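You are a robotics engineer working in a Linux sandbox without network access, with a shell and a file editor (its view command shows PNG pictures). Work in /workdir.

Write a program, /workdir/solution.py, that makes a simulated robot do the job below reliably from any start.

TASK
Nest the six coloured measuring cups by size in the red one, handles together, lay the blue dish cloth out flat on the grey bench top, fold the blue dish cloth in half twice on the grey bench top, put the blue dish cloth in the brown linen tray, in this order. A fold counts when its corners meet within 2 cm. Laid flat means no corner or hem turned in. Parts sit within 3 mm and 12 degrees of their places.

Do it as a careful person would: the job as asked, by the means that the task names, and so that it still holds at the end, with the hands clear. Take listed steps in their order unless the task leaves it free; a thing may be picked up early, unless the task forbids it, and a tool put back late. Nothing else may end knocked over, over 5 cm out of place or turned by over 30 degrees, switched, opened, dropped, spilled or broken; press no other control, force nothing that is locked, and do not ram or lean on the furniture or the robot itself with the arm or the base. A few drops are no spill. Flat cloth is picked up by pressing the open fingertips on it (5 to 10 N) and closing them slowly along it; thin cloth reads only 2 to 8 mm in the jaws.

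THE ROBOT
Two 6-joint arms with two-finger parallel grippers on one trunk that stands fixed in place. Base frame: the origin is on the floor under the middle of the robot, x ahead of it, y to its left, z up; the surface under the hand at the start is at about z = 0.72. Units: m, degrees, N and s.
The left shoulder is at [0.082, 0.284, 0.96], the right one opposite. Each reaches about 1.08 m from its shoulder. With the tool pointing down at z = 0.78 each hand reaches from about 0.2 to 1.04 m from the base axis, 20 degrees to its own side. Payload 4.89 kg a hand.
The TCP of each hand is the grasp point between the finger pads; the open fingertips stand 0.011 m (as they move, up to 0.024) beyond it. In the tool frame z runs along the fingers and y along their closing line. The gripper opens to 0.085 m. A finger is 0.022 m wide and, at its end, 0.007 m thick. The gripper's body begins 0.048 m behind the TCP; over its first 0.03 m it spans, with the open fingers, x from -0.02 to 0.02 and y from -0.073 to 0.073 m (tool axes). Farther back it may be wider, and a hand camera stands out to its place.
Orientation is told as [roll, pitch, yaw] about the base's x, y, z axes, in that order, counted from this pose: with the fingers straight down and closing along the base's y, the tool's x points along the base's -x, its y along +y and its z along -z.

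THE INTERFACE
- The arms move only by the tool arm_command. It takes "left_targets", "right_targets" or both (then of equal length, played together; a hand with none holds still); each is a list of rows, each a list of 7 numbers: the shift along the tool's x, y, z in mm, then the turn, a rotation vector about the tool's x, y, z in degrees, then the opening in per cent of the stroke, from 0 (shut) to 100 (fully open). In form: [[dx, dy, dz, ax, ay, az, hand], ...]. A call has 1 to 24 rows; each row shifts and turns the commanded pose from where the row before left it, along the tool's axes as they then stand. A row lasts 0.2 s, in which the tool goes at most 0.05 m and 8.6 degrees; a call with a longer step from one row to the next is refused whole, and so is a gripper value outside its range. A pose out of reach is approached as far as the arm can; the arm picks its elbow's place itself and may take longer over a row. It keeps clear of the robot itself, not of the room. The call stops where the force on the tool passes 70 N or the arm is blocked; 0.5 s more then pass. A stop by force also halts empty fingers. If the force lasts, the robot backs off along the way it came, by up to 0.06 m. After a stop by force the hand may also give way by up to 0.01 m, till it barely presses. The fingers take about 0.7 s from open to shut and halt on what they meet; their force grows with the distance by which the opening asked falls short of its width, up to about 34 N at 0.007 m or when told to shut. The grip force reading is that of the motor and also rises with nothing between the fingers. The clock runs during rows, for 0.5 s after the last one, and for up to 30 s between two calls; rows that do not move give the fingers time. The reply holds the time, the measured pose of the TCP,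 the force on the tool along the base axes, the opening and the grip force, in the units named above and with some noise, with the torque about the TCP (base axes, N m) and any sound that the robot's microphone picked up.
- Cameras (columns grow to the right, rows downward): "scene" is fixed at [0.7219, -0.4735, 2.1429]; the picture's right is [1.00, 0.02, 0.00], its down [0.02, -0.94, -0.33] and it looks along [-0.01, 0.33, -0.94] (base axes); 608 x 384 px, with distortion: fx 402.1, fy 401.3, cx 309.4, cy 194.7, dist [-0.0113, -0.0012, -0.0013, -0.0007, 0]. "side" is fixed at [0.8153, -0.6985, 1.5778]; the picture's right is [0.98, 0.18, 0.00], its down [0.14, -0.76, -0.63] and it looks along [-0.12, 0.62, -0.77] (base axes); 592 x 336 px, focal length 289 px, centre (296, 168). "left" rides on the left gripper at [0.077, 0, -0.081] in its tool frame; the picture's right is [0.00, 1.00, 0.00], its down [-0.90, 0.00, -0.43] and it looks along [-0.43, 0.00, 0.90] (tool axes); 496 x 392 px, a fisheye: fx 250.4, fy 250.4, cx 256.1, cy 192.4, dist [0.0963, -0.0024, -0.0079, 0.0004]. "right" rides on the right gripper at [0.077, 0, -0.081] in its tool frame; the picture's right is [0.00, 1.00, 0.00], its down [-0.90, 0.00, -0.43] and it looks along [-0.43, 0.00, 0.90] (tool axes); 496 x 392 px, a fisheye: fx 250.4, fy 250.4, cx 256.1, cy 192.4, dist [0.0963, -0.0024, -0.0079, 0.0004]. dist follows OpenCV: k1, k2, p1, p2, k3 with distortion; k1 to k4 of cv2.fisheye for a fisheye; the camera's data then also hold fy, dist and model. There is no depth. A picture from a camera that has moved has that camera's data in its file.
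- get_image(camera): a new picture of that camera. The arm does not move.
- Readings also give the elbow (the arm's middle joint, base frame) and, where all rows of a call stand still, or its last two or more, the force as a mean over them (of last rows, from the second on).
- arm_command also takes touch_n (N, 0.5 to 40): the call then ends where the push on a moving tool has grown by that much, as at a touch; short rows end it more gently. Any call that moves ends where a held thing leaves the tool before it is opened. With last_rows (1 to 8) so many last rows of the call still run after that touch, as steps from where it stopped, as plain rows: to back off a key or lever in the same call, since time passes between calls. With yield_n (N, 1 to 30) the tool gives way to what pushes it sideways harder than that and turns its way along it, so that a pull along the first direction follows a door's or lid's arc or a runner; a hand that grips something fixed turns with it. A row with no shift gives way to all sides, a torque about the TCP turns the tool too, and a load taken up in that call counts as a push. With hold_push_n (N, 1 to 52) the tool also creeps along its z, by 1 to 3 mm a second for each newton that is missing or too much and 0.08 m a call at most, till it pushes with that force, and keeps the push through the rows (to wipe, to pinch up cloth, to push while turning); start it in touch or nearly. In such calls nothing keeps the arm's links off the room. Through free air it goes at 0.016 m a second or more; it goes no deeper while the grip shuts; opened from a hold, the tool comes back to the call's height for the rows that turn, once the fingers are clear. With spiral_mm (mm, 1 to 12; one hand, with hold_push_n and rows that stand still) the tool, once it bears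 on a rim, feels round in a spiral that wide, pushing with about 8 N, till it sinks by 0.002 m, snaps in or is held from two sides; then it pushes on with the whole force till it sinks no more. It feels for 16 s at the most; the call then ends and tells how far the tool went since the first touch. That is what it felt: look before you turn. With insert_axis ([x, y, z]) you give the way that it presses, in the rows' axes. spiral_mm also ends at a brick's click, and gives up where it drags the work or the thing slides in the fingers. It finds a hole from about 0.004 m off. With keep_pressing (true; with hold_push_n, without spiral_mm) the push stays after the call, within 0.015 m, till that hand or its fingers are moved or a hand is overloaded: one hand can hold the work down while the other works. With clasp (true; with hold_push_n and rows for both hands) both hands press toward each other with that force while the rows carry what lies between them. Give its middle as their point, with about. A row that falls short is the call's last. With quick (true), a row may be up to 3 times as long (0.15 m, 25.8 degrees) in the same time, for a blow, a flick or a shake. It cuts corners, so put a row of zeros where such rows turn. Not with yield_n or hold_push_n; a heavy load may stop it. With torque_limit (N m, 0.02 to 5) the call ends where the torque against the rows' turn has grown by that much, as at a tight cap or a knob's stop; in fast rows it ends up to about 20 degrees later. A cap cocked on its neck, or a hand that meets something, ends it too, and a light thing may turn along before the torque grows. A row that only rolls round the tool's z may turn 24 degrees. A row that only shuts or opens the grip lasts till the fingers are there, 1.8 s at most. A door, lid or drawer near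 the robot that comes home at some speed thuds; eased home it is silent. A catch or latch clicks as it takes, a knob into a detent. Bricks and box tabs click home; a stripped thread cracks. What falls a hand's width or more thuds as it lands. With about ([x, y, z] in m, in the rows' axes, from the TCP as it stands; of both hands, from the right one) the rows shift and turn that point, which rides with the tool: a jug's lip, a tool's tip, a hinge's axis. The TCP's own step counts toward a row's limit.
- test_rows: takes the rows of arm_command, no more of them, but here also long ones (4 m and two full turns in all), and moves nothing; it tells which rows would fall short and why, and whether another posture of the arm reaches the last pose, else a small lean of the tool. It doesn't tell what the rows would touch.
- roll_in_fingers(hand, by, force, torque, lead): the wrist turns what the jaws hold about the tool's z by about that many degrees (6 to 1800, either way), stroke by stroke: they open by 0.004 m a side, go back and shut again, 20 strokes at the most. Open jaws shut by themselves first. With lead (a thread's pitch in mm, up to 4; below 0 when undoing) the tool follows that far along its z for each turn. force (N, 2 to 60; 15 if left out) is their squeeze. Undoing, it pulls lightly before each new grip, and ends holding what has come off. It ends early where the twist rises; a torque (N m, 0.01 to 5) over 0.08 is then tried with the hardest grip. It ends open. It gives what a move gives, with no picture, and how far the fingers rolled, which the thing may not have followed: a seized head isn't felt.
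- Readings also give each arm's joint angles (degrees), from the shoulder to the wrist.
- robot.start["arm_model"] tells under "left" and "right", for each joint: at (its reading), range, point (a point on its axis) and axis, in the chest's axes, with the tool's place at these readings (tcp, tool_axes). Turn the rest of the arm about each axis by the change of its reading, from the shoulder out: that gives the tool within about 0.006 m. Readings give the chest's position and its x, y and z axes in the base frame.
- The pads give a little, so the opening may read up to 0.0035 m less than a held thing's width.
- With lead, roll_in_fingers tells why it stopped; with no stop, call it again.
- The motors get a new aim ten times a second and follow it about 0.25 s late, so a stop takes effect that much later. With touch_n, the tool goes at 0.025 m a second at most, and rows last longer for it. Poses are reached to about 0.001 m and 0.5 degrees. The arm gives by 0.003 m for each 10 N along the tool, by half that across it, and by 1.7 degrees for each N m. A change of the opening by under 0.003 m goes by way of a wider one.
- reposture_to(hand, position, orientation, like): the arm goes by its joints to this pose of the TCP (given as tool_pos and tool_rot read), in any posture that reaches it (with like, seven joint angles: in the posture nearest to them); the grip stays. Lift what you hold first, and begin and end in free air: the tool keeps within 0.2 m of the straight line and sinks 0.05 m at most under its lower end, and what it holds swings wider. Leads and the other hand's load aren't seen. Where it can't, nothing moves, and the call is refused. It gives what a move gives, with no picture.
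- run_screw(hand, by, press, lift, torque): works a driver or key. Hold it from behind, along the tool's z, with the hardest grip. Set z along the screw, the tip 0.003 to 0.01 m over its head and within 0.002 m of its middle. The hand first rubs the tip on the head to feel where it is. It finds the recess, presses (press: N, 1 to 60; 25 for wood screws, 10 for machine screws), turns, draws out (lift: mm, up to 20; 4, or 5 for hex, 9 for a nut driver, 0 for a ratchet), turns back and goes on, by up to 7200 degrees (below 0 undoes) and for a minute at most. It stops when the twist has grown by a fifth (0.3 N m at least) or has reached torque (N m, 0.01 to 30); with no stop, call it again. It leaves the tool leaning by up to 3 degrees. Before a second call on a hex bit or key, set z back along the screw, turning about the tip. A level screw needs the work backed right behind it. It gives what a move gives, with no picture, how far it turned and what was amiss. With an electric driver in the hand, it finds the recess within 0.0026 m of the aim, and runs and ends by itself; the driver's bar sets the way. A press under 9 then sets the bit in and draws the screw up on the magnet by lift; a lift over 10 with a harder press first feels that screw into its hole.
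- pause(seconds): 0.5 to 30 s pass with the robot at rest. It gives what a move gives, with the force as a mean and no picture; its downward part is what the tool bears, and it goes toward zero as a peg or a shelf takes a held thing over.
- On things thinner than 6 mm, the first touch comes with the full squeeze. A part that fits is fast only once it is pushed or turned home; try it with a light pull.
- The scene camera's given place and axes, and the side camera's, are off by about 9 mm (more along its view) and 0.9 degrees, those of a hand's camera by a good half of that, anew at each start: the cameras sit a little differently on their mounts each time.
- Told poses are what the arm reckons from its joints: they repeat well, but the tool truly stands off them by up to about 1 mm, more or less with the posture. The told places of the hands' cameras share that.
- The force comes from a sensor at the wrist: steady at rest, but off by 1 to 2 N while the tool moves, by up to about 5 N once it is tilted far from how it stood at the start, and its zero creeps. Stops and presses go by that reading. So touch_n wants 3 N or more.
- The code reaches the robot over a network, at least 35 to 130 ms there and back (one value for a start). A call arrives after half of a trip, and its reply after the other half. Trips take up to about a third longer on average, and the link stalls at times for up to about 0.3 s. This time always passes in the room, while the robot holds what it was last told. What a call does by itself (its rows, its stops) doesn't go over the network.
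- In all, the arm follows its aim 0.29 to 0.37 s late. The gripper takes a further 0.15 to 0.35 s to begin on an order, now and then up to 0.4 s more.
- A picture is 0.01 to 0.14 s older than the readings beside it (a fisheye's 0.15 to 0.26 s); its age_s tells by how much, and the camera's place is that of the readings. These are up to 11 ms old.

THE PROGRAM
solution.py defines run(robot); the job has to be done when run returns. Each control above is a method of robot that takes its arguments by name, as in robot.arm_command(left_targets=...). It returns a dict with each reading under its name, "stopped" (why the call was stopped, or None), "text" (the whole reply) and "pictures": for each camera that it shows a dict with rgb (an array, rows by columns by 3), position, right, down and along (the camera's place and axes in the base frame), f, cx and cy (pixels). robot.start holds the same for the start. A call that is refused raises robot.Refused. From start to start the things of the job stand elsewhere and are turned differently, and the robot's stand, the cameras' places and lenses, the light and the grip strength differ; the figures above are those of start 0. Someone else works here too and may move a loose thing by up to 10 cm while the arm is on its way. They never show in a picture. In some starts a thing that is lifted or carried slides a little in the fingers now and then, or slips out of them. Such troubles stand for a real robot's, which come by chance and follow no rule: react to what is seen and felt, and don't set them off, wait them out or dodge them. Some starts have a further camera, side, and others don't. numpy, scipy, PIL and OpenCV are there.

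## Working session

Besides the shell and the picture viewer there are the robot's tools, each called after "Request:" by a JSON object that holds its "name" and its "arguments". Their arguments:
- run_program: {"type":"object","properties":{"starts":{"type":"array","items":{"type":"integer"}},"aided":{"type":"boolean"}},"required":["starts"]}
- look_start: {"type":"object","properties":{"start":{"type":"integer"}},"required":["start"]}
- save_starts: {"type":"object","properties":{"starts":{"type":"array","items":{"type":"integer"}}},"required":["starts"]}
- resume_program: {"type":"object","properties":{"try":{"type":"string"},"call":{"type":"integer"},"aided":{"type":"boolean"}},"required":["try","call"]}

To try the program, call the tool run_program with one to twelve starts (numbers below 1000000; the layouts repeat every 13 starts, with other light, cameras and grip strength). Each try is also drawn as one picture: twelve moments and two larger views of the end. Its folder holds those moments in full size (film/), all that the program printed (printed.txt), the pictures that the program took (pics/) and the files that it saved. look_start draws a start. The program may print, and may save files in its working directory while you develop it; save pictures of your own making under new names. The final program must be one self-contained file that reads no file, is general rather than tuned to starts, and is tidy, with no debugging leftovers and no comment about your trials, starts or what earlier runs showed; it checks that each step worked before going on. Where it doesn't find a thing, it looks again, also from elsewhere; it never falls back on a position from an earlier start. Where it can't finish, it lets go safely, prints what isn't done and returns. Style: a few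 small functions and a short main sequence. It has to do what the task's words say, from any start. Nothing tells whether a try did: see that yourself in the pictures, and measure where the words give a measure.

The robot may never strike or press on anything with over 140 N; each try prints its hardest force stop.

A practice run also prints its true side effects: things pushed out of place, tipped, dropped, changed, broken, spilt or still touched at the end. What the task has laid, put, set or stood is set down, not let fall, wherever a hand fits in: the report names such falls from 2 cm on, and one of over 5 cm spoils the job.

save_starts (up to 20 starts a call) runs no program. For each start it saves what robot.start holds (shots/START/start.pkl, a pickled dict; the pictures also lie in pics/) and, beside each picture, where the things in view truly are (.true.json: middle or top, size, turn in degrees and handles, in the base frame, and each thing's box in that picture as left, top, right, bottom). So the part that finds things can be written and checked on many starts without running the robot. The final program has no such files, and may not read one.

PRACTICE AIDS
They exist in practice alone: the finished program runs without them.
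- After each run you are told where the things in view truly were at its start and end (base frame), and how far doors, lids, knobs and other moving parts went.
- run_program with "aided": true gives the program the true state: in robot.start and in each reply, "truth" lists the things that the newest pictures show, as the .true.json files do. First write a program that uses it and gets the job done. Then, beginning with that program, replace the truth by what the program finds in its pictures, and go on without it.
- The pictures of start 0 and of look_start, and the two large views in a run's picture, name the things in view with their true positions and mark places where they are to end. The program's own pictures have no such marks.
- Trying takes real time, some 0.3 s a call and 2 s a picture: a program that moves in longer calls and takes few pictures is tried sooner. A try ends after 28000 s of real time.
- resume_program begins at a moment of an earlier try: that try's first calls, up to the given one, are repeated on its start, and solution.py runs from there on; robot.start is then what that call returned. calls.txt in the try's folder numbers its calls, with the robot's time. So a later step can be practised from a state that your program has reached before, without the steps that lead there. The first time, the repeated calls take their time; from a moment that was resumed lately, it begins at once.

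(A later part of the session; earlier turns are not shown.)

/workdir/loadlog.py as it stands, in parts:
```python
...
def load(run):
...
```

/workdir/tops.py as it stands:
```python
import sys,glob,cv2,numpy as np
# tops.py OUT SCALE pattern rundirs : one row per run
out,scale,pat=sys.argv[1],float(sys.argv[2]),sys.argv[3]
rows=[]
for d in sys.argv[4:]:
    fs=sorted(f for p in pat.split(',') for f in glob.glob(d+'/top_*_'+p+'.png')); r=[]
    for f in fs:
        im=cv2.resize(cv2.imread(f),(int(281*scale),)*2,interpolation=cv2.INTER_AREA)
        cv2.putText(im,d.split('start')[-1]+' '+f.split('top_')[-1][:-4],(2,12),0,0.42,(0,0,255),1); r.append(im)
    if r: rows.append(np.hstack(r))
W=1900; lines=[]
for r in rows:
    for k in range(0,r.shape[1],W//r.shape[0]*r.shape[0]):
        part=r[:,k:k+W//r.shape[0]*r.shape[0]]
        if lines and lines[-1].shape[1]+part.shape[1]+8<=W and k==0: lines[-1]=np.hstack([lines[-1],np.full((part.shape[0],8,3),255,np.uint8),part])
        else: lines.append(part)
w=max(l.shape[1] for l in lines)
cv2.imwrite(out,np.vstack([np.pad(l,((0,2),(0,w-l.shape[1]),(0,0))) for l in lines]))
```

Request:
{"name": "run_program", "arguments": {"starts": [117,118,119,120,121,122,126,127,129,131], "aided": true}}

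```text
start 117: the program ran to its end; ended at 392 s after 137 calls; force stops 0; side effects: none; picture: runs/024_start117/film.png
truly, at the start (base frame, m): orange nesting cup middle [0.797, 0.457, 0.748], turned 177.0 degrees; yellow nesting cup middle [0.599, 0.431, 0.758], turned -48.0 degrees; green nesting cup middle [0.904, 0.325, 0.76], turned 19.0 degrees; blue nesting cup middle [0.723, 0.336, 0.76], turned -90.0 degrees; purple nesting cup middle [0.671, 0.255, 0.76], turned 90.0 degrees; blue dish cloth middle [0.705, -0.099, 0.743], its own corners [[0.649, -0.088, 0.721], [0.642, -0.199, 0.721], [0.696, -0.16, 0.721], [0.766, 0.028, 0.721]], 22% lying open; grey bench top top [0.889, -0.04, 0.72], turned -90.0 degrees; linen tray top [0.818, -0.374, 0.725], turned -75.0 degrees; red nesting cup middle [0.775, 0.245, 0.76], turned 90.0 degrees; drying board middle [0.744, 0.295, 0.726], turned -90.0 degrees
truly, at the end (base frame, m): orange nesting cup middle [0.797, 0.457, 0.748], turned 177.0 degrees; yellow nesting cup middle [0.599, 0.429, 0.748], turned -37.0 degrees; green nesting cup middle [0.887, 0.317, 0.76], turned 20.0 degrees; blue nesting cup middle [0.707, 0.325, 0.76], turned -88.0 degrees; purple nesting cup middle [0.691, 0.276, 0.748], turned 32.0 degrees; blue dish cloth middle [0.717, -0.041, 0.722], its own corners [[0.879, -0.213, 0.726], [0.547, -0.2, 0.722], [0.555, 0.134, 0.721], [0.846, 0.089, 0.721]], 98% lying open; grey bench top top [0.889, -0.04, 0.72], turned -90.0 degrees; linen tray top [0.818, -0.374, 0.725], turned -75.0 degrees; drying board middle [0.729, 0.284, 0.726], turned -89.0 degrees; red nesting cup middle [0.761, 0.235, 0.76], turned 91.0 degrees

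start 118: the program ran to its end; ended at 410 s after 133 calls; force stops 0; side effects: none; picture: runs/024_start118/film.png
truly, at the start (base frame, m): orange nesting cup middle [0.764, 0.463, 0.75], turned 46.0 degrees; yellow nesting cup middle [0.519, 0.34, 0.76], turned -90.0 degrees; green nesting cup middle [0.827, 0.186, 0.76], turned -31.0 degrees; blue nesting cup middle [0.623, 0.336, 0.76], turned -90.0 degrees; purple nesting cup middle [0.571, 0.255, 0.76], turned 90.0 degrees; blue dish cloth middle [0.612, -0.096, 0.741], its own corners [[0.55, -0.092, 0.721], [0.564, -0.186, 0.721], [0.636, -0.17, 0.721], [0.697, 0.012, 0.721]], 22% lying open; grey bench top top [0.789, -0.04, 0.72], turned -90.0 degrees; linen tray top [0.718, -0.419, 0.725], turned -90.0 degrees; red nesting cup middle [0.675, 0.245, 0.76], turned 90.0 degrees; drying board middle [0.644, 0.295, 0.726], turned -90.0 degrees
truly, at the end (base frame, m): orange nesting cup middle [0.764, 0.463, 0.75], turned 46.0 degrees; yellow nesting cup middle [0.519, 0.34, 0.76], turned -90.0 degrees; green nesting cup middle [0.827, 0.186, 0.76], turned -31.0 degrees; blue nesting cup middle [0.623, 0.336, 0.76], turned -90.0 degrees; purple nesting cup middle [0.571, 0.255, 0.76], turned 90.0 degrees; blue dish cloth middle [0.663, -0.056, 0.724], its own corners [[0.499, -0.207, 0.721], [0.507, 0.064, 0.724], [0.786, 0.083, 0.721], [0.831, -0.212, 0.721]], 90% lying open; grey bench top top [0.789, -0.04, 0.72], turned -90.0 degrees; linen tray top [0.718, -0.419, 0.725], turned -90.0 degrees; drying board middle [0.644, 0.295, 0.726], turned -90.0 degrees; red nesting cup middle [0.675, 0.245, 0.76], turned 90.0 degrees; door lever middle [0.339, 0.772, 1.021],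 turned to -0.0 degrees (shut 0.0, open 40.0)
truly, parts that move: door lever turns from 0 (shut) to 40 (open) degrees: -0 at the start, -0 to -0 on the way, -0 at the end

start 119: the program ran to its end; ended at 390 s after 126 calls; force stops 0; side effects: none; picture: runs/024_start119/film.png
truly, at the start (base frame, m): orange nesting cup middle [0.727, 0.442, 0.76], turned -90.0 degrees; yellow nesting cup middle [0.491, 0.374, 0.76], turned -71.0 degrees; green nesting cup middle [0.808, 0.251, 0.748], turned 16.0 degrees; blue nesting cup middle [0.623, 0.436, 0.76], turned -90.0 degrees; purple nesting cup middle [0.522, 0.221, 0.748], turned -130.0 degrees; blue dish cloth middle [0.646, -0.014, 0.74], its own corners [[0.592, -0.044, 0.721], [0.643, -0.118, 0.721], [0.68, -0.081, 0.721], [0.668, 0.14, 0.721]], 23% lying open; grey bench top top [0.789, 0.06, 0.72], turned -90.0 degrees; linen tray top [0.749, -0.273, 0.725], turned -67.0 degrees; red nesting cup middle [0.675, 0.345, 0.76], turned 90.0 degrees; drying board middle [0.644, 0.395, 0.726], turned -90.0 degrees; brown linen tray middle [0.749, -0.273, 0.735], turned -67.0 degrees
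truly, at the end (base frame, m): orange nesting cup middle [0.734, 0.452, 0.76], turned -93.0 degrees; yellow nesting cup middle [0.496, 0.395, 0.76], turned -74.0 degrees; green nesting cup middle [0.897, 0.324, 0.742], turned 79.0 degrees; blue nesting cup middle [0.63, 0.451, 0.76], turned -93.0 degrees; purple nesting cup middle [0.516, 0.223, 0.736], turned -71.0 degrees; blue dish cloth middle [0.686, 0.071, 0.723], its own corners [[0.856, 0.224, 0.721], [0.851, -0.076, 0.723], [0.522, -0.091, 0.722], [0.535, 0.234, 0.752]], 95% lying open; grey bench top top [0.789, 0.06, 0.72], turned -90.0 degrees; linen tray top [0.749, -0.273, 0.725], turned -67.0 degrees; red nesting cup middle [0.678, 0.358, 0.76], turned 87.0 degrees; drying board middle [0.649, 0.409, 0.726], turned -93.0 degrees

start 120: the program ran to its end; ended at 390 s after 131 calls; force stops 0; side effects: none; picture: runs/024_start120/film.png
truly, at the start (base frame, m): orange nesting cup middle [0.777, 0.392, 0.76], turned -90.0 degrees; yellow nesting cup middle [0.557, 0.446, 0.76], turned 18.0 degrees; green nesting cup middle [0.87, 0.181, 0.748], turned -15.0 degrees; blue nesting cup middle [0.673, 0.386, 0.76], turned -90.0 degrees; purple nesting cup middle [0.605, 0.278, 0.76], turned 2.0 degrees; blue dish cloth middle [0.627, -0.032, 0.74], its own corners [[0.583, -0.053, 0.721], [0.633, -0.136, 0.721], [0.658, -0.094, 0.722], [0.652, 0.131, 0.723]], 24% lying open; grey bench top top [0.839, 0.01, 0.72], turned -90.0 degrees; linen tray top [0.717, -0.298, 0.725], turned -85.0 degrees; brown linen tray middle [0.717, -0.298, 0.735], turned -85.0 degrees; red nesting cup middle [0.725, 0.295, 0.76], turned 90.0 degrees; drying board middle [0.694, 0.345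, 0.726], turned -90.0 degrees
truly, at the end (base frame, m): orange nesting cup middle [0.777, 0.392, 0.76], turned -90.0 degrees; yellow nesting cup middle [0.557, 0.446, 0.76], turned 18.0 degrees; green nesting cup middle [0.935, 0.208, 0.738], turned -10.0 degrees; blue nesting cup middle [0.673, 0.386, 0.76], turned -90.0 degrees; purple nesting cup middle [0.605, 0.278, 0.76], turned 2.0 degrees; blue dish cloth middle [0.766, 0.018, 0.723], its own corners [[0.918, 0.183, 0.724], [0.593, 0.174, 0.721], [0.614, -0.16, 0.721], [0.915, -0.125, 0.739]], 91% lying open; grey bench top top [0.839, 0.01, 0.72], turned -90.0 degrees; linen tray top [0.717, -0.298, 0.725], turned -85.0 degrees; drying board middle [0.694, 0.345, 0.726], turned -90.0 degrees; red nesting cup middle [0.725, 0.295, 0.76], turned 90.0 degrees; door lever middle [0.389, 0.822, 1.021], turned to -0.0 degrees (shut 0.0, open 40.0)
truly, parts that move: door lever turns from 0 (shut) to 40 (open) degrees: -0 at the start, -0 to -0 on the way, -0 at the end

start 121: the program ran to its end; ended at 403 s after 136 calls; force stops 0; side effects: none; picture: runs/024_start121/film.png
truly, at the start (base frame, m): orange nesting cup middle [0.889, 0.425, 0.76], turned 139.0 degrees; yellow nesting cup middle [0.608, 0.478, 0.747], turned 95.0 degrees; green nesting cup middle [0.946, 0.225, 0.748], turned -94.0 degrees; blue nesting cup middle [0.722, 0.42, 0.76], turned 100.0 degrees; purple nesting cup middle [0.671, 0.255, 0.76], turned 90.0 degrees; blue dish cloth middle [0.816, -0.108, 0.741], its own corners [[0.771, -0.133, 0.721], [0.848, -0.199, 0.721], [0.855, -0.168, 0.724], [0.787, 0.044, 0.721]], 23% lying open; grey bench top top [0.889, -0.04, 0.72], turned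 -90.0 degrees; linen tray top [0.884, -0.346, 0.725], turned -101.0 degrees; drying board middle [0.744, 0.295, 0.726], turned -90.0 degrees; red nesting cup middle [0.775, 0.245, 0.76], turned 90.0 degrees; brown linen tray middle [0.884, -0.346, 0.735], turned -101.0 degrees
truly, at the end (base frame, m): orange nesting cup middle [0.885, 0.432, 0.76], turned 140.0 degrees; yellow nesting cup middle [0.608, 0.478, 0.747], turned 94.0 degrees; green nesting cup middle [0.946, 0.225, 0.748], turned -94.0 degrees; blue nesting cup middle [0.718, 0.424, 0.76], turned 102.0 degrees; purple nesting cup middle [0.671, 0.258, 0.76], turned 91.0 degrees; blue dish cloth middle [0.731, -0.021, 0.722], its own corners [[0.891, -0.196, 0.722], [0.559, -0.177, 0.724], [0.577, 0.152, 0.721], [0.898, 0.135, 0.721]], 98% lying open; grey bench top top [0.889, -0.04, 0.72], turned -90.0 degrees; linen tray top [0.884, -0.358, 0.725], turned -101.0 degrees; drying board middle [0.743, 0.3, 0.726], turned -89.0 degrees; door lever middle [0.439, 0.772, 1.021], turned to -0.0 degrees (shut 0.0, open 40.0); red nesting cup middle [0.775, 0.25, 0.76], turned 91.0 degrees
truly, parts that move: door lever turns from 0 (shut) to 40 (open) degrees: -0 at the start, -0 to -0 on the way, -0 at the end

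start 122: the program ran to its end; ended at 405 s after 123 calls; force stops 0; side effects: none; picture: runs/024_start122/film.png
truly, at the start (base frame, m): orange nesting cup middle [0.862, 0.414, 0.76], turned 3.0 degrees; yellow nesting cup middle [0.605, 0.402, 0.76], turned -27.0 degrees; green nesting cup middle [0.915, 0.224, 0.76], turned -33.0 degrees; blue nesting cup middle [0.723, 0.336, 0.76], turned -90.0 degrees; purple nesting cup middle [0.615, 0.231, 0.76], turned 102.0 degrees; blue dish cloth middle [0.709, -0.074, 0.743], its own corners [[0.656, -0.065, 0.721], [0.662, -0.158, 0.721], [0.694, -0.155, 0.721], [0.805, 0.047, 0.721]], 23% lying open; grey bench top top [0.889, -0.04, 0.72], turned -90.0 degrees; linen tray top [0.832, -0.434, 0.725], turned -128.0 degrees; drying board middle [0.744, 0.295, 0.726], turned -90.0 degrees; red nesting cup middle [0.775, 0.245, 0.76], turned 90.0 degrees
truly, at the end (base frame, m): orange nesting cup middle [0.862, 0.414, 0.76], turned 3.0 degrees; yellow nesting cup middle [0.605, 0.402, 0.76], turned -27.0 degrees; green nesting cup middle [0.915, 0.224, 0.76], turned -33.0 degrees; blue nesting cup middle [0.723, 0.336, 0.76], turned -90.0 degrees; purple nesting cup middle [0.615, 0.231, 0.76], turned 102.0 degrees; blue dish cloth middle [0.821, -0.088, 0.724], its own corners [[0.931, 0.065, 0.728], [0.897, -0.155, 0.755], [0.667, -0.125, 0.721], [0.66, 0.061, 0.723]], 69% lying open; grey bench top top [0.889, -0.04, 0.72], turned -90.0 degrees; linen tray top [0.832, -0.434, 0.725], turned -128.0 degrees; drying board middle [0.744, 0.295, 0.726], turned -90.0 degrees; door lever middle [0.439, 0.772, 1.021], turned to -0.0 degrees (shut 0.0, open 40.0); red nesting cup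 middle [0.775, 0.245, 0.76], turned 90.0 degrees
truly, parts that move: door lever turns from 0 (shut) to 40 (open) degrees: -0 at the start, -0 to -0 on the way, -0 at the end

start 126: the program ran to its end; ended at 400 s after 136 calls; force stops 0; side effects: none; picture: runs/024_start126/film.png
truly, at the start (base frame, m): orange nesting cup middle [0.761, 0.472, 0.75], turned 44.0 degrees; yellow nesting cup middle [0.505, 0.433, 0.76], turned 84.0 degrees; green nesting cup middle [0.873, 0.241, 0.748], turned 22.0 degrees; blue nesting cup middle [0.623, 0.336, 0.76], turned -90.0 degrees; purple nesting cup middle [0.53, 0.255, 0.76], turned 104.0 degrees; blue dish cloth middle [0.726, -0.073, 0.745], its own corners [[0.673, -0.088, 0.721], [0.732, -0.165, 0.721], [0.756, -0.129, 0.721], [0.743, 0.065, 0.721]], 21% lying open; grey bench top top [0.789, -0.04, 0.72], turned -90.0 degrees; linen tray top [0.648, -0.357, 0.725], turned -79.0 degrees; brown linen tray middle [0.648, -0.357, 0.735], turned -79.0 degrees; drying board middle [0.644, 0.295, 0.726], turned -90.0 degrees; red nesting cup middle [0.675, 0.245, 0.76], turned 90.0 degrees
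truly, at the end (base frame, m): orange nesting cup middle [0.762, 0.474, 0.75], turned 48.0 degrees; yellow nesting cup middle [0.51, 0.441, 0.76], turned 83.0 degrees; green nesting cup middle [0.873, 0.241, 0.748], turned 22.0 degrees; blue nesting cup middle [0.626, 0.341, 0.76], turned -91.0 degrees; purple nesting cup middle [0.531, 0.262, 0.76], turned 103.0 degrees; blue dish cloth middle [0.705, -0.01, 0.725], its own corners [[0.543, -0.171, 0.721], [0.819, -0.154, 0.728], [0.821, 0.07, 0.721], [0.543, 0.098, 0.723]], 78% lying open; grey bench top top [0.789, -0.04, 0.72], turned -90.0 degrees; linen tray top [0.648, -0.357, 0.725], turned -79.0 degrees; drying board middle [0.646, 0.3, 0.726], turned -91.0 degrees; red nesting cup middle [0.676, 0.249, 0.76], turned 89.0 degrees; door lever middle [0.339, 0.772, 1.021], turned to -0.0 degrees (shut 0.0, open 40.0)
truly, parts that move: door lever turns from 0 (shut) to 40 (open) degrees: -0 at the start, -0 to -0 on the way, -0 at the end

start 127: the program ran to its end; ended at 391 s after 134 calls; force stops 0; side effects: none; picture: runs/024_start127/film.png
truly, at the start (base frame, m): orange nesting cup middle [0.85, 0.412, 0.76], turned 28.0 degrees; yellow nesting cup middle [0.583, 0.335, 0.76], turned 100.0 degrees; green nesting cup middle [0.971, 0.198, 0.745], turned 11.0 degrees; blue nesting cup middle [0.723, 0.336, 0.76], turned -90.0 degrees; purple nesting cup middle [0.683, 0.182, 0.76], turned -98.0 degrees; blue dish cloth middle [0.744, -0.044, 0.744], its own corners [[0.686, -0.055, 0.721], [0.726, -0.14, 0.721], [0.78, -0.11, 0.721], [0.755, 0.093, 0.731]], 20% lying open; grey bench top top [0.889, -0.04, 0.72], turned -90.0 degrees; linen tray top [0.796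, -0.427, 0.725], turned -70.0 degrees; drying board middle [0.744, 0.295, 0.726], turned -90.0 degrees; red nesting cup middle [0.775, 0.245, 0.76], turned 90.0 degrees
truly, at the end (base frame, m): orange nesting cup middle [0.85, 0.412, 0.76], turned 28.0 degrees; yellow nesting cup middle [0.583, 0.335, 0.76], turned 100.0 degrees; green nesting cup middle [0.971, 0.198, 0.745], turned 11.0 degrees; blue nesting cup middle [0.723, 0.336, 0.76], turned -90.0 degrees; purple nesting cup middle [0.683, 0.182, 0.76], turned -98.0 degrees; blue dish cloth middle [0.729, -0.075, 0.724], its own corners [[0.571, 0.075, 0.721], [0.582, -0.168, 0.721], [0.873, -0.257, 0.722], [0.884, 0.063, 0.721]], 89% lying open; grey bench top top [0.889, -0.04, 0.72], turned -90.0 degrees; linen tray top [0.796, -0.427, 0.725], turned -70.0 degrees; drying board middle [0.744, 0.295, 0.726], turned -90.0 degrees; door lever middle [0.439, 0.772, 1.021], turned to -0.0 degrees (shut 0.0, open 40.0); red nesting cup middle [0.775, 0.245, 0.76], turned 90.0 degrees
truly, parts that move: door lever turns from 0 (shut) to 40 (open) degrees: -0 at the start, -0 to -0 on the way, -0 at the end

start 129: the program ran to its end; ended at 448 s after 130 calls; force stops 0; side effects: none; picture: runs/024_start129/film.png
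truly, at the start (base frame, m): orange nesting cup middle [0.727, 0.342, 0.76], turned -90.0 degrees; yellow nesting cup middle [0.491, 0.425, 0.76], turned 95.0 degrees; green nesting cup middle [0.876, 0.231, 0.738], turned -14.0 degrees; blue nesting cup middle [0.623, 0.336, 0.76], turned -90.0 degrees; purple nesting cup middle [0.511, 0.265, 0.76], turned 161.0 degrees; blue dish cloth middle [0.609, -0.072, 0.744], its own corners [[0.556, -0.075, 0.721], [0.601, -0.155, 0.721], [0.615, -0.127, 0.721], [0.649, 0.063, 0.721]], 22% lying open; grey bench top top [0.789, -0.04, 0.72], turned -90.0 degrees; linen tray top [0.727, -0.394, 0.725], turned -124.0 degrees; red nesting cup middle [0.675, 0.245, 0.76], turned 90.0 degrees; drying board middle [0.644, 0.295, 0.726], turned -90.0 degrees; brown linen tray middle [0.727, -0.394, 0.735], turned -124.0 degrees
truly, at the end (base frame, m): orange nesting cup middle [0.727, 0.345, 0.76], turned -90.0 degrees; yellow nesting cup middle [0.491, 0.429, 0.76], turned 95.0 degrees; green nesting cup middle [0.876, 0.231, 0.738], turned -14.0 degrees; blue nesting cup middle [0.623, 0.34, 0.76], turned -90.0 degrees; purple nesting cup middle [0.51, 0.269, 0.76], turned 161.0 degrees; blue dish cloth middle [0.756, -0.029, 0.729], its own corners [[0.613, -0.059, 0.734], [0.832, 0.104, 0.733], [0.619, 0.005, 0.721], [0.844, -0.165, 0.746]], 48% lying open; grey bench top top [0.789, -0.04, 0.72], turned -90.0 degrees; linen tray top [0.727, -0.394, 0.725], turned -124.0 degrees; drying board middle [0.644, 0.298, 0.726], turned -90.0 degrees; red nesting cup middle [0.674, 0.248, 0.76], turned 90.0 degrees; door lever middle [0.339, 0.772, 1.021], turned to -0.0 degrees (shut 0.0, open 40.0)
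truly, parts that move: door lever turns from 0 (shut) to 40 (open) degrees: -0 at the start, -0 to -0 on the way, -0 at the end

start 131: the program ran to its end; ended at 399 s after 134 calls; force stops 0; side effects: none; picture: runs/024_start131/film.png
truly, at the start (base frame, m): orange nesting cup middle [0.764, 0.463, 0.75], turned 46.0 degrees; yellow nesting cup middle [0.519, 0.34, 0.76], turned -90.0 degrees; green nesting cup middle [0.827, 0.186, 0.76], turned -31.0 degrees; blue nesting cup middle [0.623, 0.336, 0.76], turned -90.0 degrees; purple nesting cup middle [0.571, 0.255, 0.76], turned 90.0 degrees; blue dish cloth middle [0.612, -0.096, 0.741], its own corners [[0.55, -0.092, 0.721], [0.564, -0.186, 0.721], [0.636, -0.17, 0.721], [0.697, 0.012, 0.721]], 22% lying open; grey bench top top [0.789, -0.04, 0.72], turned -90.0 degrees; linen tray top [0.718, -0.419, 0.725], turned -90.0 degrees; red nesting cup middle [0.675, 0.245, 0.76], turned 90.0 degrees; drying board middle [0.644, 0.295, 0.726], turned -90.0 degrees; brown linen tray middle [0.718, -0.419, 0.735], turned -90.0 degrees
truly, at the end (base frame, m): orange nesting cup middle [0.764, 0.463, 0.75], turned 46.0 degrees; yellow nesting cup middle [0.519, 0.34, 0.76], turned -90.0 degrees; green nesting cup middle [0.827, 0.186, 0.76], turned -31.0 degrees; blue nesting cup middle [0.623, 0.336, 0.76], turned -90.0 degrees; purple nesting cup middle [0.571, 0.255, 0.76], turned 90.0 degrees; blue dish cloth middle [0.65, -0.063, 0.723], its own corners [[0.787, -0.228, 0.721], [0.483, -0.204, 0.721], [0.487, 0.101, 0.721], [0.814, 0.097, 0.721]], 96% lying open; grey bench top top [0.789, -0.04, 0.72], turned -90.0 degrees; linen tray top [0.718, -0.419, 0.725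], turned -90.0 degrees; drying board middle [0.644, 0.295, 0.726], turned -90.0 degrees; red nesting cup middle [0.675, 0.245, 0.76], turned 90.0 degrees; door lever middle [0.339, 0.772, 1.021], turned to -0.0 degrees (shut 0.0, open 40.0)
truly, parts that move: door lever turns from 0 (shut) to 40 (open) degrees: -0 at the start, -0 to -0 on the way, -0 at the end
```

```bash
cd /workdir; cat > an.py <<'E'
import json,glob,sys,numpy as np
R=[dict(r,run=f.split('/')[1],n=i) for p in sys.argv[1:] for f in sorted(glob.glob('runs/%s*/recs.json'%p)) for i,r in enumerate(json.load(open(f)))]
def sides(s): o=np.array(s['own']); return np.linalg.norm(o-np.roll(o,1,0),axis=1)
E=[r for r in R if r['facing']==0 and 'after' in r]
# true-corner holds only
def true_hold(r):
    o=np.array(r['before']['own']); ok=[]
    for h,(p,i) in r['grips'].items():
        c=np.array(p)-np.array(i)*(r['P']['a']+r['P']['gap']); ok.append(np.linalg.norm((o-c)[:,:2],axis=1).min()<r['P']['b']+0.008)
    return ok
print(len(R),len(E))
S=[(r,k) for r in E for k in (0,1) if true_hold(r)[k]]
print('hands',len(S))
def show(keys,rows,fs):
    for key in keys:
        get=(lambda r:r['P'][key]) if key in R[0]['P'] else (lambda r:r[key])
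        print(key,' | '.join('%s: n%d '%(v,len(g))+' '.join('%s %.3g'%(n,np.mean([f(*x) for x in g])) for n,f in fs.items()) for v in sorted({get(x[0]) for x in rows}) for g in [[x for x in rows if get(x[0])==v]]))
show(['a','b','gap','force','rows','away'],S,{'thick':lambda r,k:r['w'][k]>0.0045,'miss':lambda r,k:min(r['w'][k],r.get('w2',r['w'])[k])<0.0007})
D=[(r,) for r in E if all(true_hold(r)) and r.get('done')]
show(['a','b','gap','taut','wider','rforce','away'],D,{'open':lambda r:r['after']['open'],'min':lambda r:sides(r['after']).min()*1000,'ok':lambda r:sides(r['after']).min()>0.315})
G=[(r,) for r in R if r['facing']==1 and 'after' in r]
show(['inset','force','rows'],G,{'done':lambda r:r.get('done',0),'open':lambda r:r['after']['open']})
if len(sys.argv)==2:
  for (r,) in D: print(r['run'][-3:],r['n'],'away' if r['away'] else 'to  ','%4d'%r['yaw'],*['%s=%g'%(k,r['P'][k]*1000) for k in ('a','b','gap','taut','wider')],r['P']['rforce'],(np.array(r['w'])*1e4).astype(int),r['before']['open'],'->',r['after']['open'],np.sort(sides(r['after'])*1000).astype(int),'F'*r['after']['flat'])
E
python an.py 024; grep -h SHORT runs/024*/out.txt | cut -c1-170 | head -20
```

```text
120 52
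hands 89
a 0.003: n19 thick 0.0526 miss 0 | 0.006: n40 thick 0.125 miss 0.05 | 0.011: n30 thick 0.233 miss 0.1
b 0.005: n24 thick 0.208 miss 0.125 | 0.009: n34 thick 0.147 miss 0.0588 | 0.015: n31 thick 0.0968 miss 0
gap 0.042: n20 thick 0.05 miss 0 | 0.05: n28 thick 0.107 miss 0 | 0.058: n19 thick 0.263 miss 0.105 | 0.066: n22 thick 0.182 miss 0.136
force 5: n23 thick 0.13 miss 0.0435 | 7: n25 thick 0.12 miss 0.08 | 10: n41 thick 0.171 miss 0.0488
rows 8: n35 thick 0.143 miss 0 | 16: n54 thick 0.148 miss 0.0926
away False: n55 thick 0.145 miss 0.0364 | True: n34 thick 0.147 miss 0.0882
a 0.003: n8 open 0.938 min 290 ok 0 | 0.006: n17 open 0.955 min 301 ok 0.235 | 0.011: n12 open 0.945 min 297 ok 0.333
b 0.005: n9 open 0.924 min 279 ok 0.111 | 0.009: n15 open 0.957 min 303 ok 0.2 | 0.015: n13 open 0.954 min 303 ok 0.308
gap 0.042: n9 open 0.972 min 310 ok 0.444 | 0.05: n12 open 0.962 min 309 ok 0.25 | 0.058: n8 open 0.942 min 294 ok 0.125 | 0.066: n8 open 0.904 min 270 ok 0
taut 0.004: n16 open 0.933 min 292 ok 0.188 | 0.017: n21 open 0.96 min 302 ok 0.238
wider 0: n16 open 0.95 min 298 ok 0.312 | 0.012: n21 open 0.946 min 297 ok 0.143
rforce 3: n19 open 0.941 min 291 ok 0 | 6: n18 open 0.956 min 304 ok 0.444
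away False: n23 open 0.94 min 295 ok 0.087 | True: n14 open 0.961 min 302 ok 0.429
inset 0.029: n31 done 0.871 open 0.621 | 0.04: n37 done 0.946 open 0.587
force 5: n25 done 0.88 open 0.594 | 7: n21 done 0.905 open 0.653 | 10: n22 done 0.955 open 0.565
rows 8: n40 done 0.925 open 0.637 | 16: n28 done 0.893 open 0.553
117 3 away   -7 a=6 b=9 gap=58 taut=4 wider=0 6 [28 28] 0.81 -> 0.94 [291 311 329 331] 
117 4 to      0 a=3 b=5 gap=50 taut=17 wider=0 3 [20 20] 0.94 -> 0.93 [280 312 316 325] 
117 6 to      0 a=6 b=5 gap=42 taut=4 wider=12 3 [17 23] 0.97 -> 0.93 [279 284 318 322] 
117 7 away    0 a=3 b=15 gap=58 taut=17 wider=0 3 [32 28] 0.93 -> 0.94 [290 311 329 333] 
117 8 to     -1 a=6 b=9 gap=50 taut=17 wider=12 3 [28 23] 0.94 -> 0.98 [311 317 331 332] F
117 9 away   -4 a=11 b=9 gap=42 taut=17 wider=12 6 [23 28] 0.98 -> 1.0 [315 319 334 335] 
117 10 to      0 a=6 b=9 gap=58 taut=17 wider=12 3 [23 23] 1.0 -> 0.96 [307 314 321 323] 
118 10 away   89 a=6 b=9 gap=50 taut=4 wider=12 6 [27 27] 0.89 -> 0.99 [324 329 332 335] F
118 11 to      0 a=11 b=5 gap=58 taut=4 wider=0 3 [27 23] 0.99 -> 0.9 [271 279 298 332] 
119 4 to      9 a=11 b=5 gap=42 taut=17 wider=0 3 [23 20] 0.79 -> 0.95 [295 327 331 332] 
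119 5 away    5 a=11 b=15 gap=42 taut=4 wider=0 6 [23 23] 0.95 -> 0.99 [322 326 332 333] F
119 6 to      0 a=3 b=9 gap=50 taut=17 wider=12 6 [351  23] 0.99 -> 0.95 [311 318 329 336] 
119 7 away    3 a=6 b=9 gap=66 taut=17 wider=0 6 [39 35] 0.95 -> 0.95 [303 317 319 323] 
119 10 to      0 a=3 b=9 gap=58 taut=17 wider=12 3 [23 23] 0.89 -> 0.96 [294 313 328 336] 
119 11 away    0 a=3 b=15 gap=58 taut=4 wider=12 3 [23 23] 0.96 -> 0.95 [300 322 326 329] 
120 6 to      1 a=11 b=9 gap=42 taut=17 wider=12 6 [28 23] 0.83 -> 1.0 [329 330 332 333] F
120 7 away    0 a=6 b=9 gap=66 taut=17 wider=12 3 [23 32] 1.0 -> 0.93 [275 304 328 338] 
120 8 to      2 a=6 b=5 gap=42 taut=17 wider=12 3 [32 56] 0.93 -> 0.97 [313 318 327 329] 
120 9 away   -3 a=6 b=15 gap=66 taut=17 wider=12 6 [28 40] 0.97 -> 0.91 [268 305 319 334] 
120 10 to      0 a=6 b=9 gap=50 taut=4 wider=12 3 [28 23] 0.91 -> 0.91 [293 310 311 314] 
121 8 away    0 a=11 b=15 gap=66 taut=4 wider=0 6 [41 33] 0.9 -> 0.97 [307 327 330 332] 
121 9 to     -1 a=3 b=5 gap=66 taut=17 wider=0 3 [33 33] 0.97 -> 0.85 [231 281 317 333] 
121 11 away   -1 a=6 b=15 gap=42 taut=4 wider=0 6 [44 33] 0.88 -> 0.98 [321 329 331 332] 
126 5 to      1 a=11 b=15 gap=50 taut=17 wider=12 6 [25 25] 0.87 -> 0.97 [311 311 326 329] F
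126 8 to     -2 a=6 b=9 gap=50 taut=17 wider=12 6 [28 25] 0.99 -> 0.98 [310 313 324 331] F
127 7 to     -7 a=6 b=9 gap=50 taut=17 wider=12 3 [23 44] 0.86 -> 0.98 [310 324 331 333] 
127 8 away   -1 a=11 b=15 gap=58 taut=17 wider=0 6 [ 71 120] 0.98 -> 0.99 [317 320 328 331] F
127 9 to      0 a=3 b=15 gap=50 taut=4 wider=0 3 [23 23] 0.99 -> 0.96 [307 316 322 325] 
127 10 away    0 a=6 b=15 gap=50 taut=17 wider=0 6 [28 28] 0.96 -> 1.0 [319 320 330 333] F
127 11 to      1 a=11 b=5 gap=66 taut=4 wider=12 6 [23 39] 1.0 -> 0.89 [243 304 313 320] 
129 4 to     -2 a=11 b=15 gap=66 taut=4 wider=12 6 [36 36] 0.86 -> 0.81 [263 268 271 290] 
131 4 to      1 a=6 b=5 gap=50 taut=17 wider=0 6 [59 30] 0.88 -> 0.98 [329 332 333 335] F
131 5 away    1 a=6 b=5 gap=66 taut=4 wider=12 3 [37 33] 0.98 -> 0.92 [267 309 330 335] 
131 6 to      0 a=6 b=9 gap=50 taut=4 wider=12 3 [67 30] 0.92 -> 0.92 [296 305 325 327] 
131 8 to     -3 a=11 b=9 gap=58 taut=4 wider=0 6 [67 37] 0.86 -> 0.9 [276 284 306 324] 
131 10 to     -1 a=11 b=15 gap=42 taut=17 wider=0 3 [22 30] 0.87 -> 0.97 [307 316 329 333] 
131 11 to     92 a=3 b=15 gap=42 taut=4 wider=12 3 [22 30] 0.97 -> 0.96 [304 305 326 327] 
!!SHORT left 26.5 [0.7708, -0.0033, 0.7498] [0.7707, -0.0039, 0.7481] stopped in row 17 (left hand): the held thing left the tool; the commanded pose is now the measured 
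!!SHORT right 26.5 [0.645, -0.1682, 0.7493] [0.6459, -0.1681, 0.7493] stopped in row 17 (left hand): the held thing left the tool; the commanded pose is now the measured 
!!SHORT left 333.5 [0.8102, -0.0025, 0.7443] [0.81, 0.0298, 0.7412] stopped in row 6 (left hand): the held thing left the tool; the commanded pose is now the measured one
!!SHORT right 333.5 [0.8082, -0.146, 0.7452] [0.8084, -0.1777, 0.7425] stopped in row 6 (left hand): the held thing left the tool; the commanded pose is now the measured 
!!SHORT left 334.7 [0.81, 0.0298, 0.7912] [0.8112, 0.0295, 0.7604] stopped in row 3 (left hand): the held thing left the tool; the commanded pose is now the measured one 
!!SHORT right 334.7 [0.8084, -0.1777, 0.7925] [0.8081, -0.1792, 0.7586] stopped in row 3 (left hand): the held thing left the tool; the commanded pose is now the measured
!!SHORT left 348.8 [0.5, 0.1844, 0.7505] [0.5062, 0.18, 0.7727] None 0.0023 [8.3, -8.6, 48.4]
!!SHORT left 83.9 [0.8564, 0.0936, 0.7494] [0.8572, 0.0931, 0.7465] stopped in row 10 (right hand): the held thing left the tool; the commanded pose is now the measured o
!!SHORT right 83.9 [0.8398, -0.1142, 0.7501] [0.8389, -0.1136, 0.7478] stopped in row 10 (right hand): the held thing left the tool; the commanded pose is now the measure
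!!SHORT left 363.1 [0.8731, 0.0685, 0.7447] [0.8722, 0.0984, 0.7414] stopped in row 6 (right hand): the held thing left the tool; the commanded pose is now the measured o
!!SHORT right 363.1 [0.8715, -0.1187, 0.7437] [0.8724, -0.151, 0.7414] stopped in row 6 (right hand): the held thing left the tool; the commanded pose is now the measured
!!SHORT left 273.4 [0.6972, 0.0923, 0.7492] [0.6978, 0.0922, 0.7464] stopped in row 18 (right hand): the held thing left the tool; the commanded pose is now the measured 
!!SHORT right 273.4 [0.682, -0.1532, 0.7489] [0.6826, -0.1527, 0.7472] stopped in row 18 (right hand): the held thing left the tool; the commanded pose is now the measure
!!SHORT left 274.4 [0.6978, 0.0922, 0.7964] [0.698, 0.092, 0.7604] stopped in row 3 (left hand): the held thing left the tool; the commanded pose is now the measured one 
!!SHORT right 274.4 [0.6826, -0.1527, 0.7972] [0.682, -0.1526, 0.7606] stopped in row 3 (left hand): the held thing left the tool; the commanded pose is now the measured 
!!SHORT left 104.1 [0.6392, -0.0393, 0.7493] [0.6394, -0.0396, 0.7457] stopped in row 10 (right hand): the held thing left the tool; the commanded pose is now the measure
!!SHORT right 104.1 [0.7806, -0.1412, 0.7505] [0.7814, -0.1413, 0.7487] stopped in row 10 (right hand): the held thing left the tool; the commanded pose is now the measur
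!!SHORT left 265.4 [0.5353, 0.0703, 0.7466] [0.5388, 0.0982, 0.7431] stopped in row 6 (right hand): the held thing left the tool; the commanded pose is now the measured o
!!SHORT right 265.4 [0.531, -0.1271, 0.747] [0.5331, -0.1559, 0.7426] stopped in row 6 (right hand): the held thing left the tool; the commanded pose is now the measured 
!!SHORT left 61.4 [0.9374, 0.0577, 0.7506] [0.9375, 0.055, 0.7477] stopped in row 18 (left hand): the held thing left the tool; the commanded pose is now the measured one
```

```bash
cd /workdir; python tops.py view/a.png 0.52 '*' runs/024*
```

```text
(no output)
```

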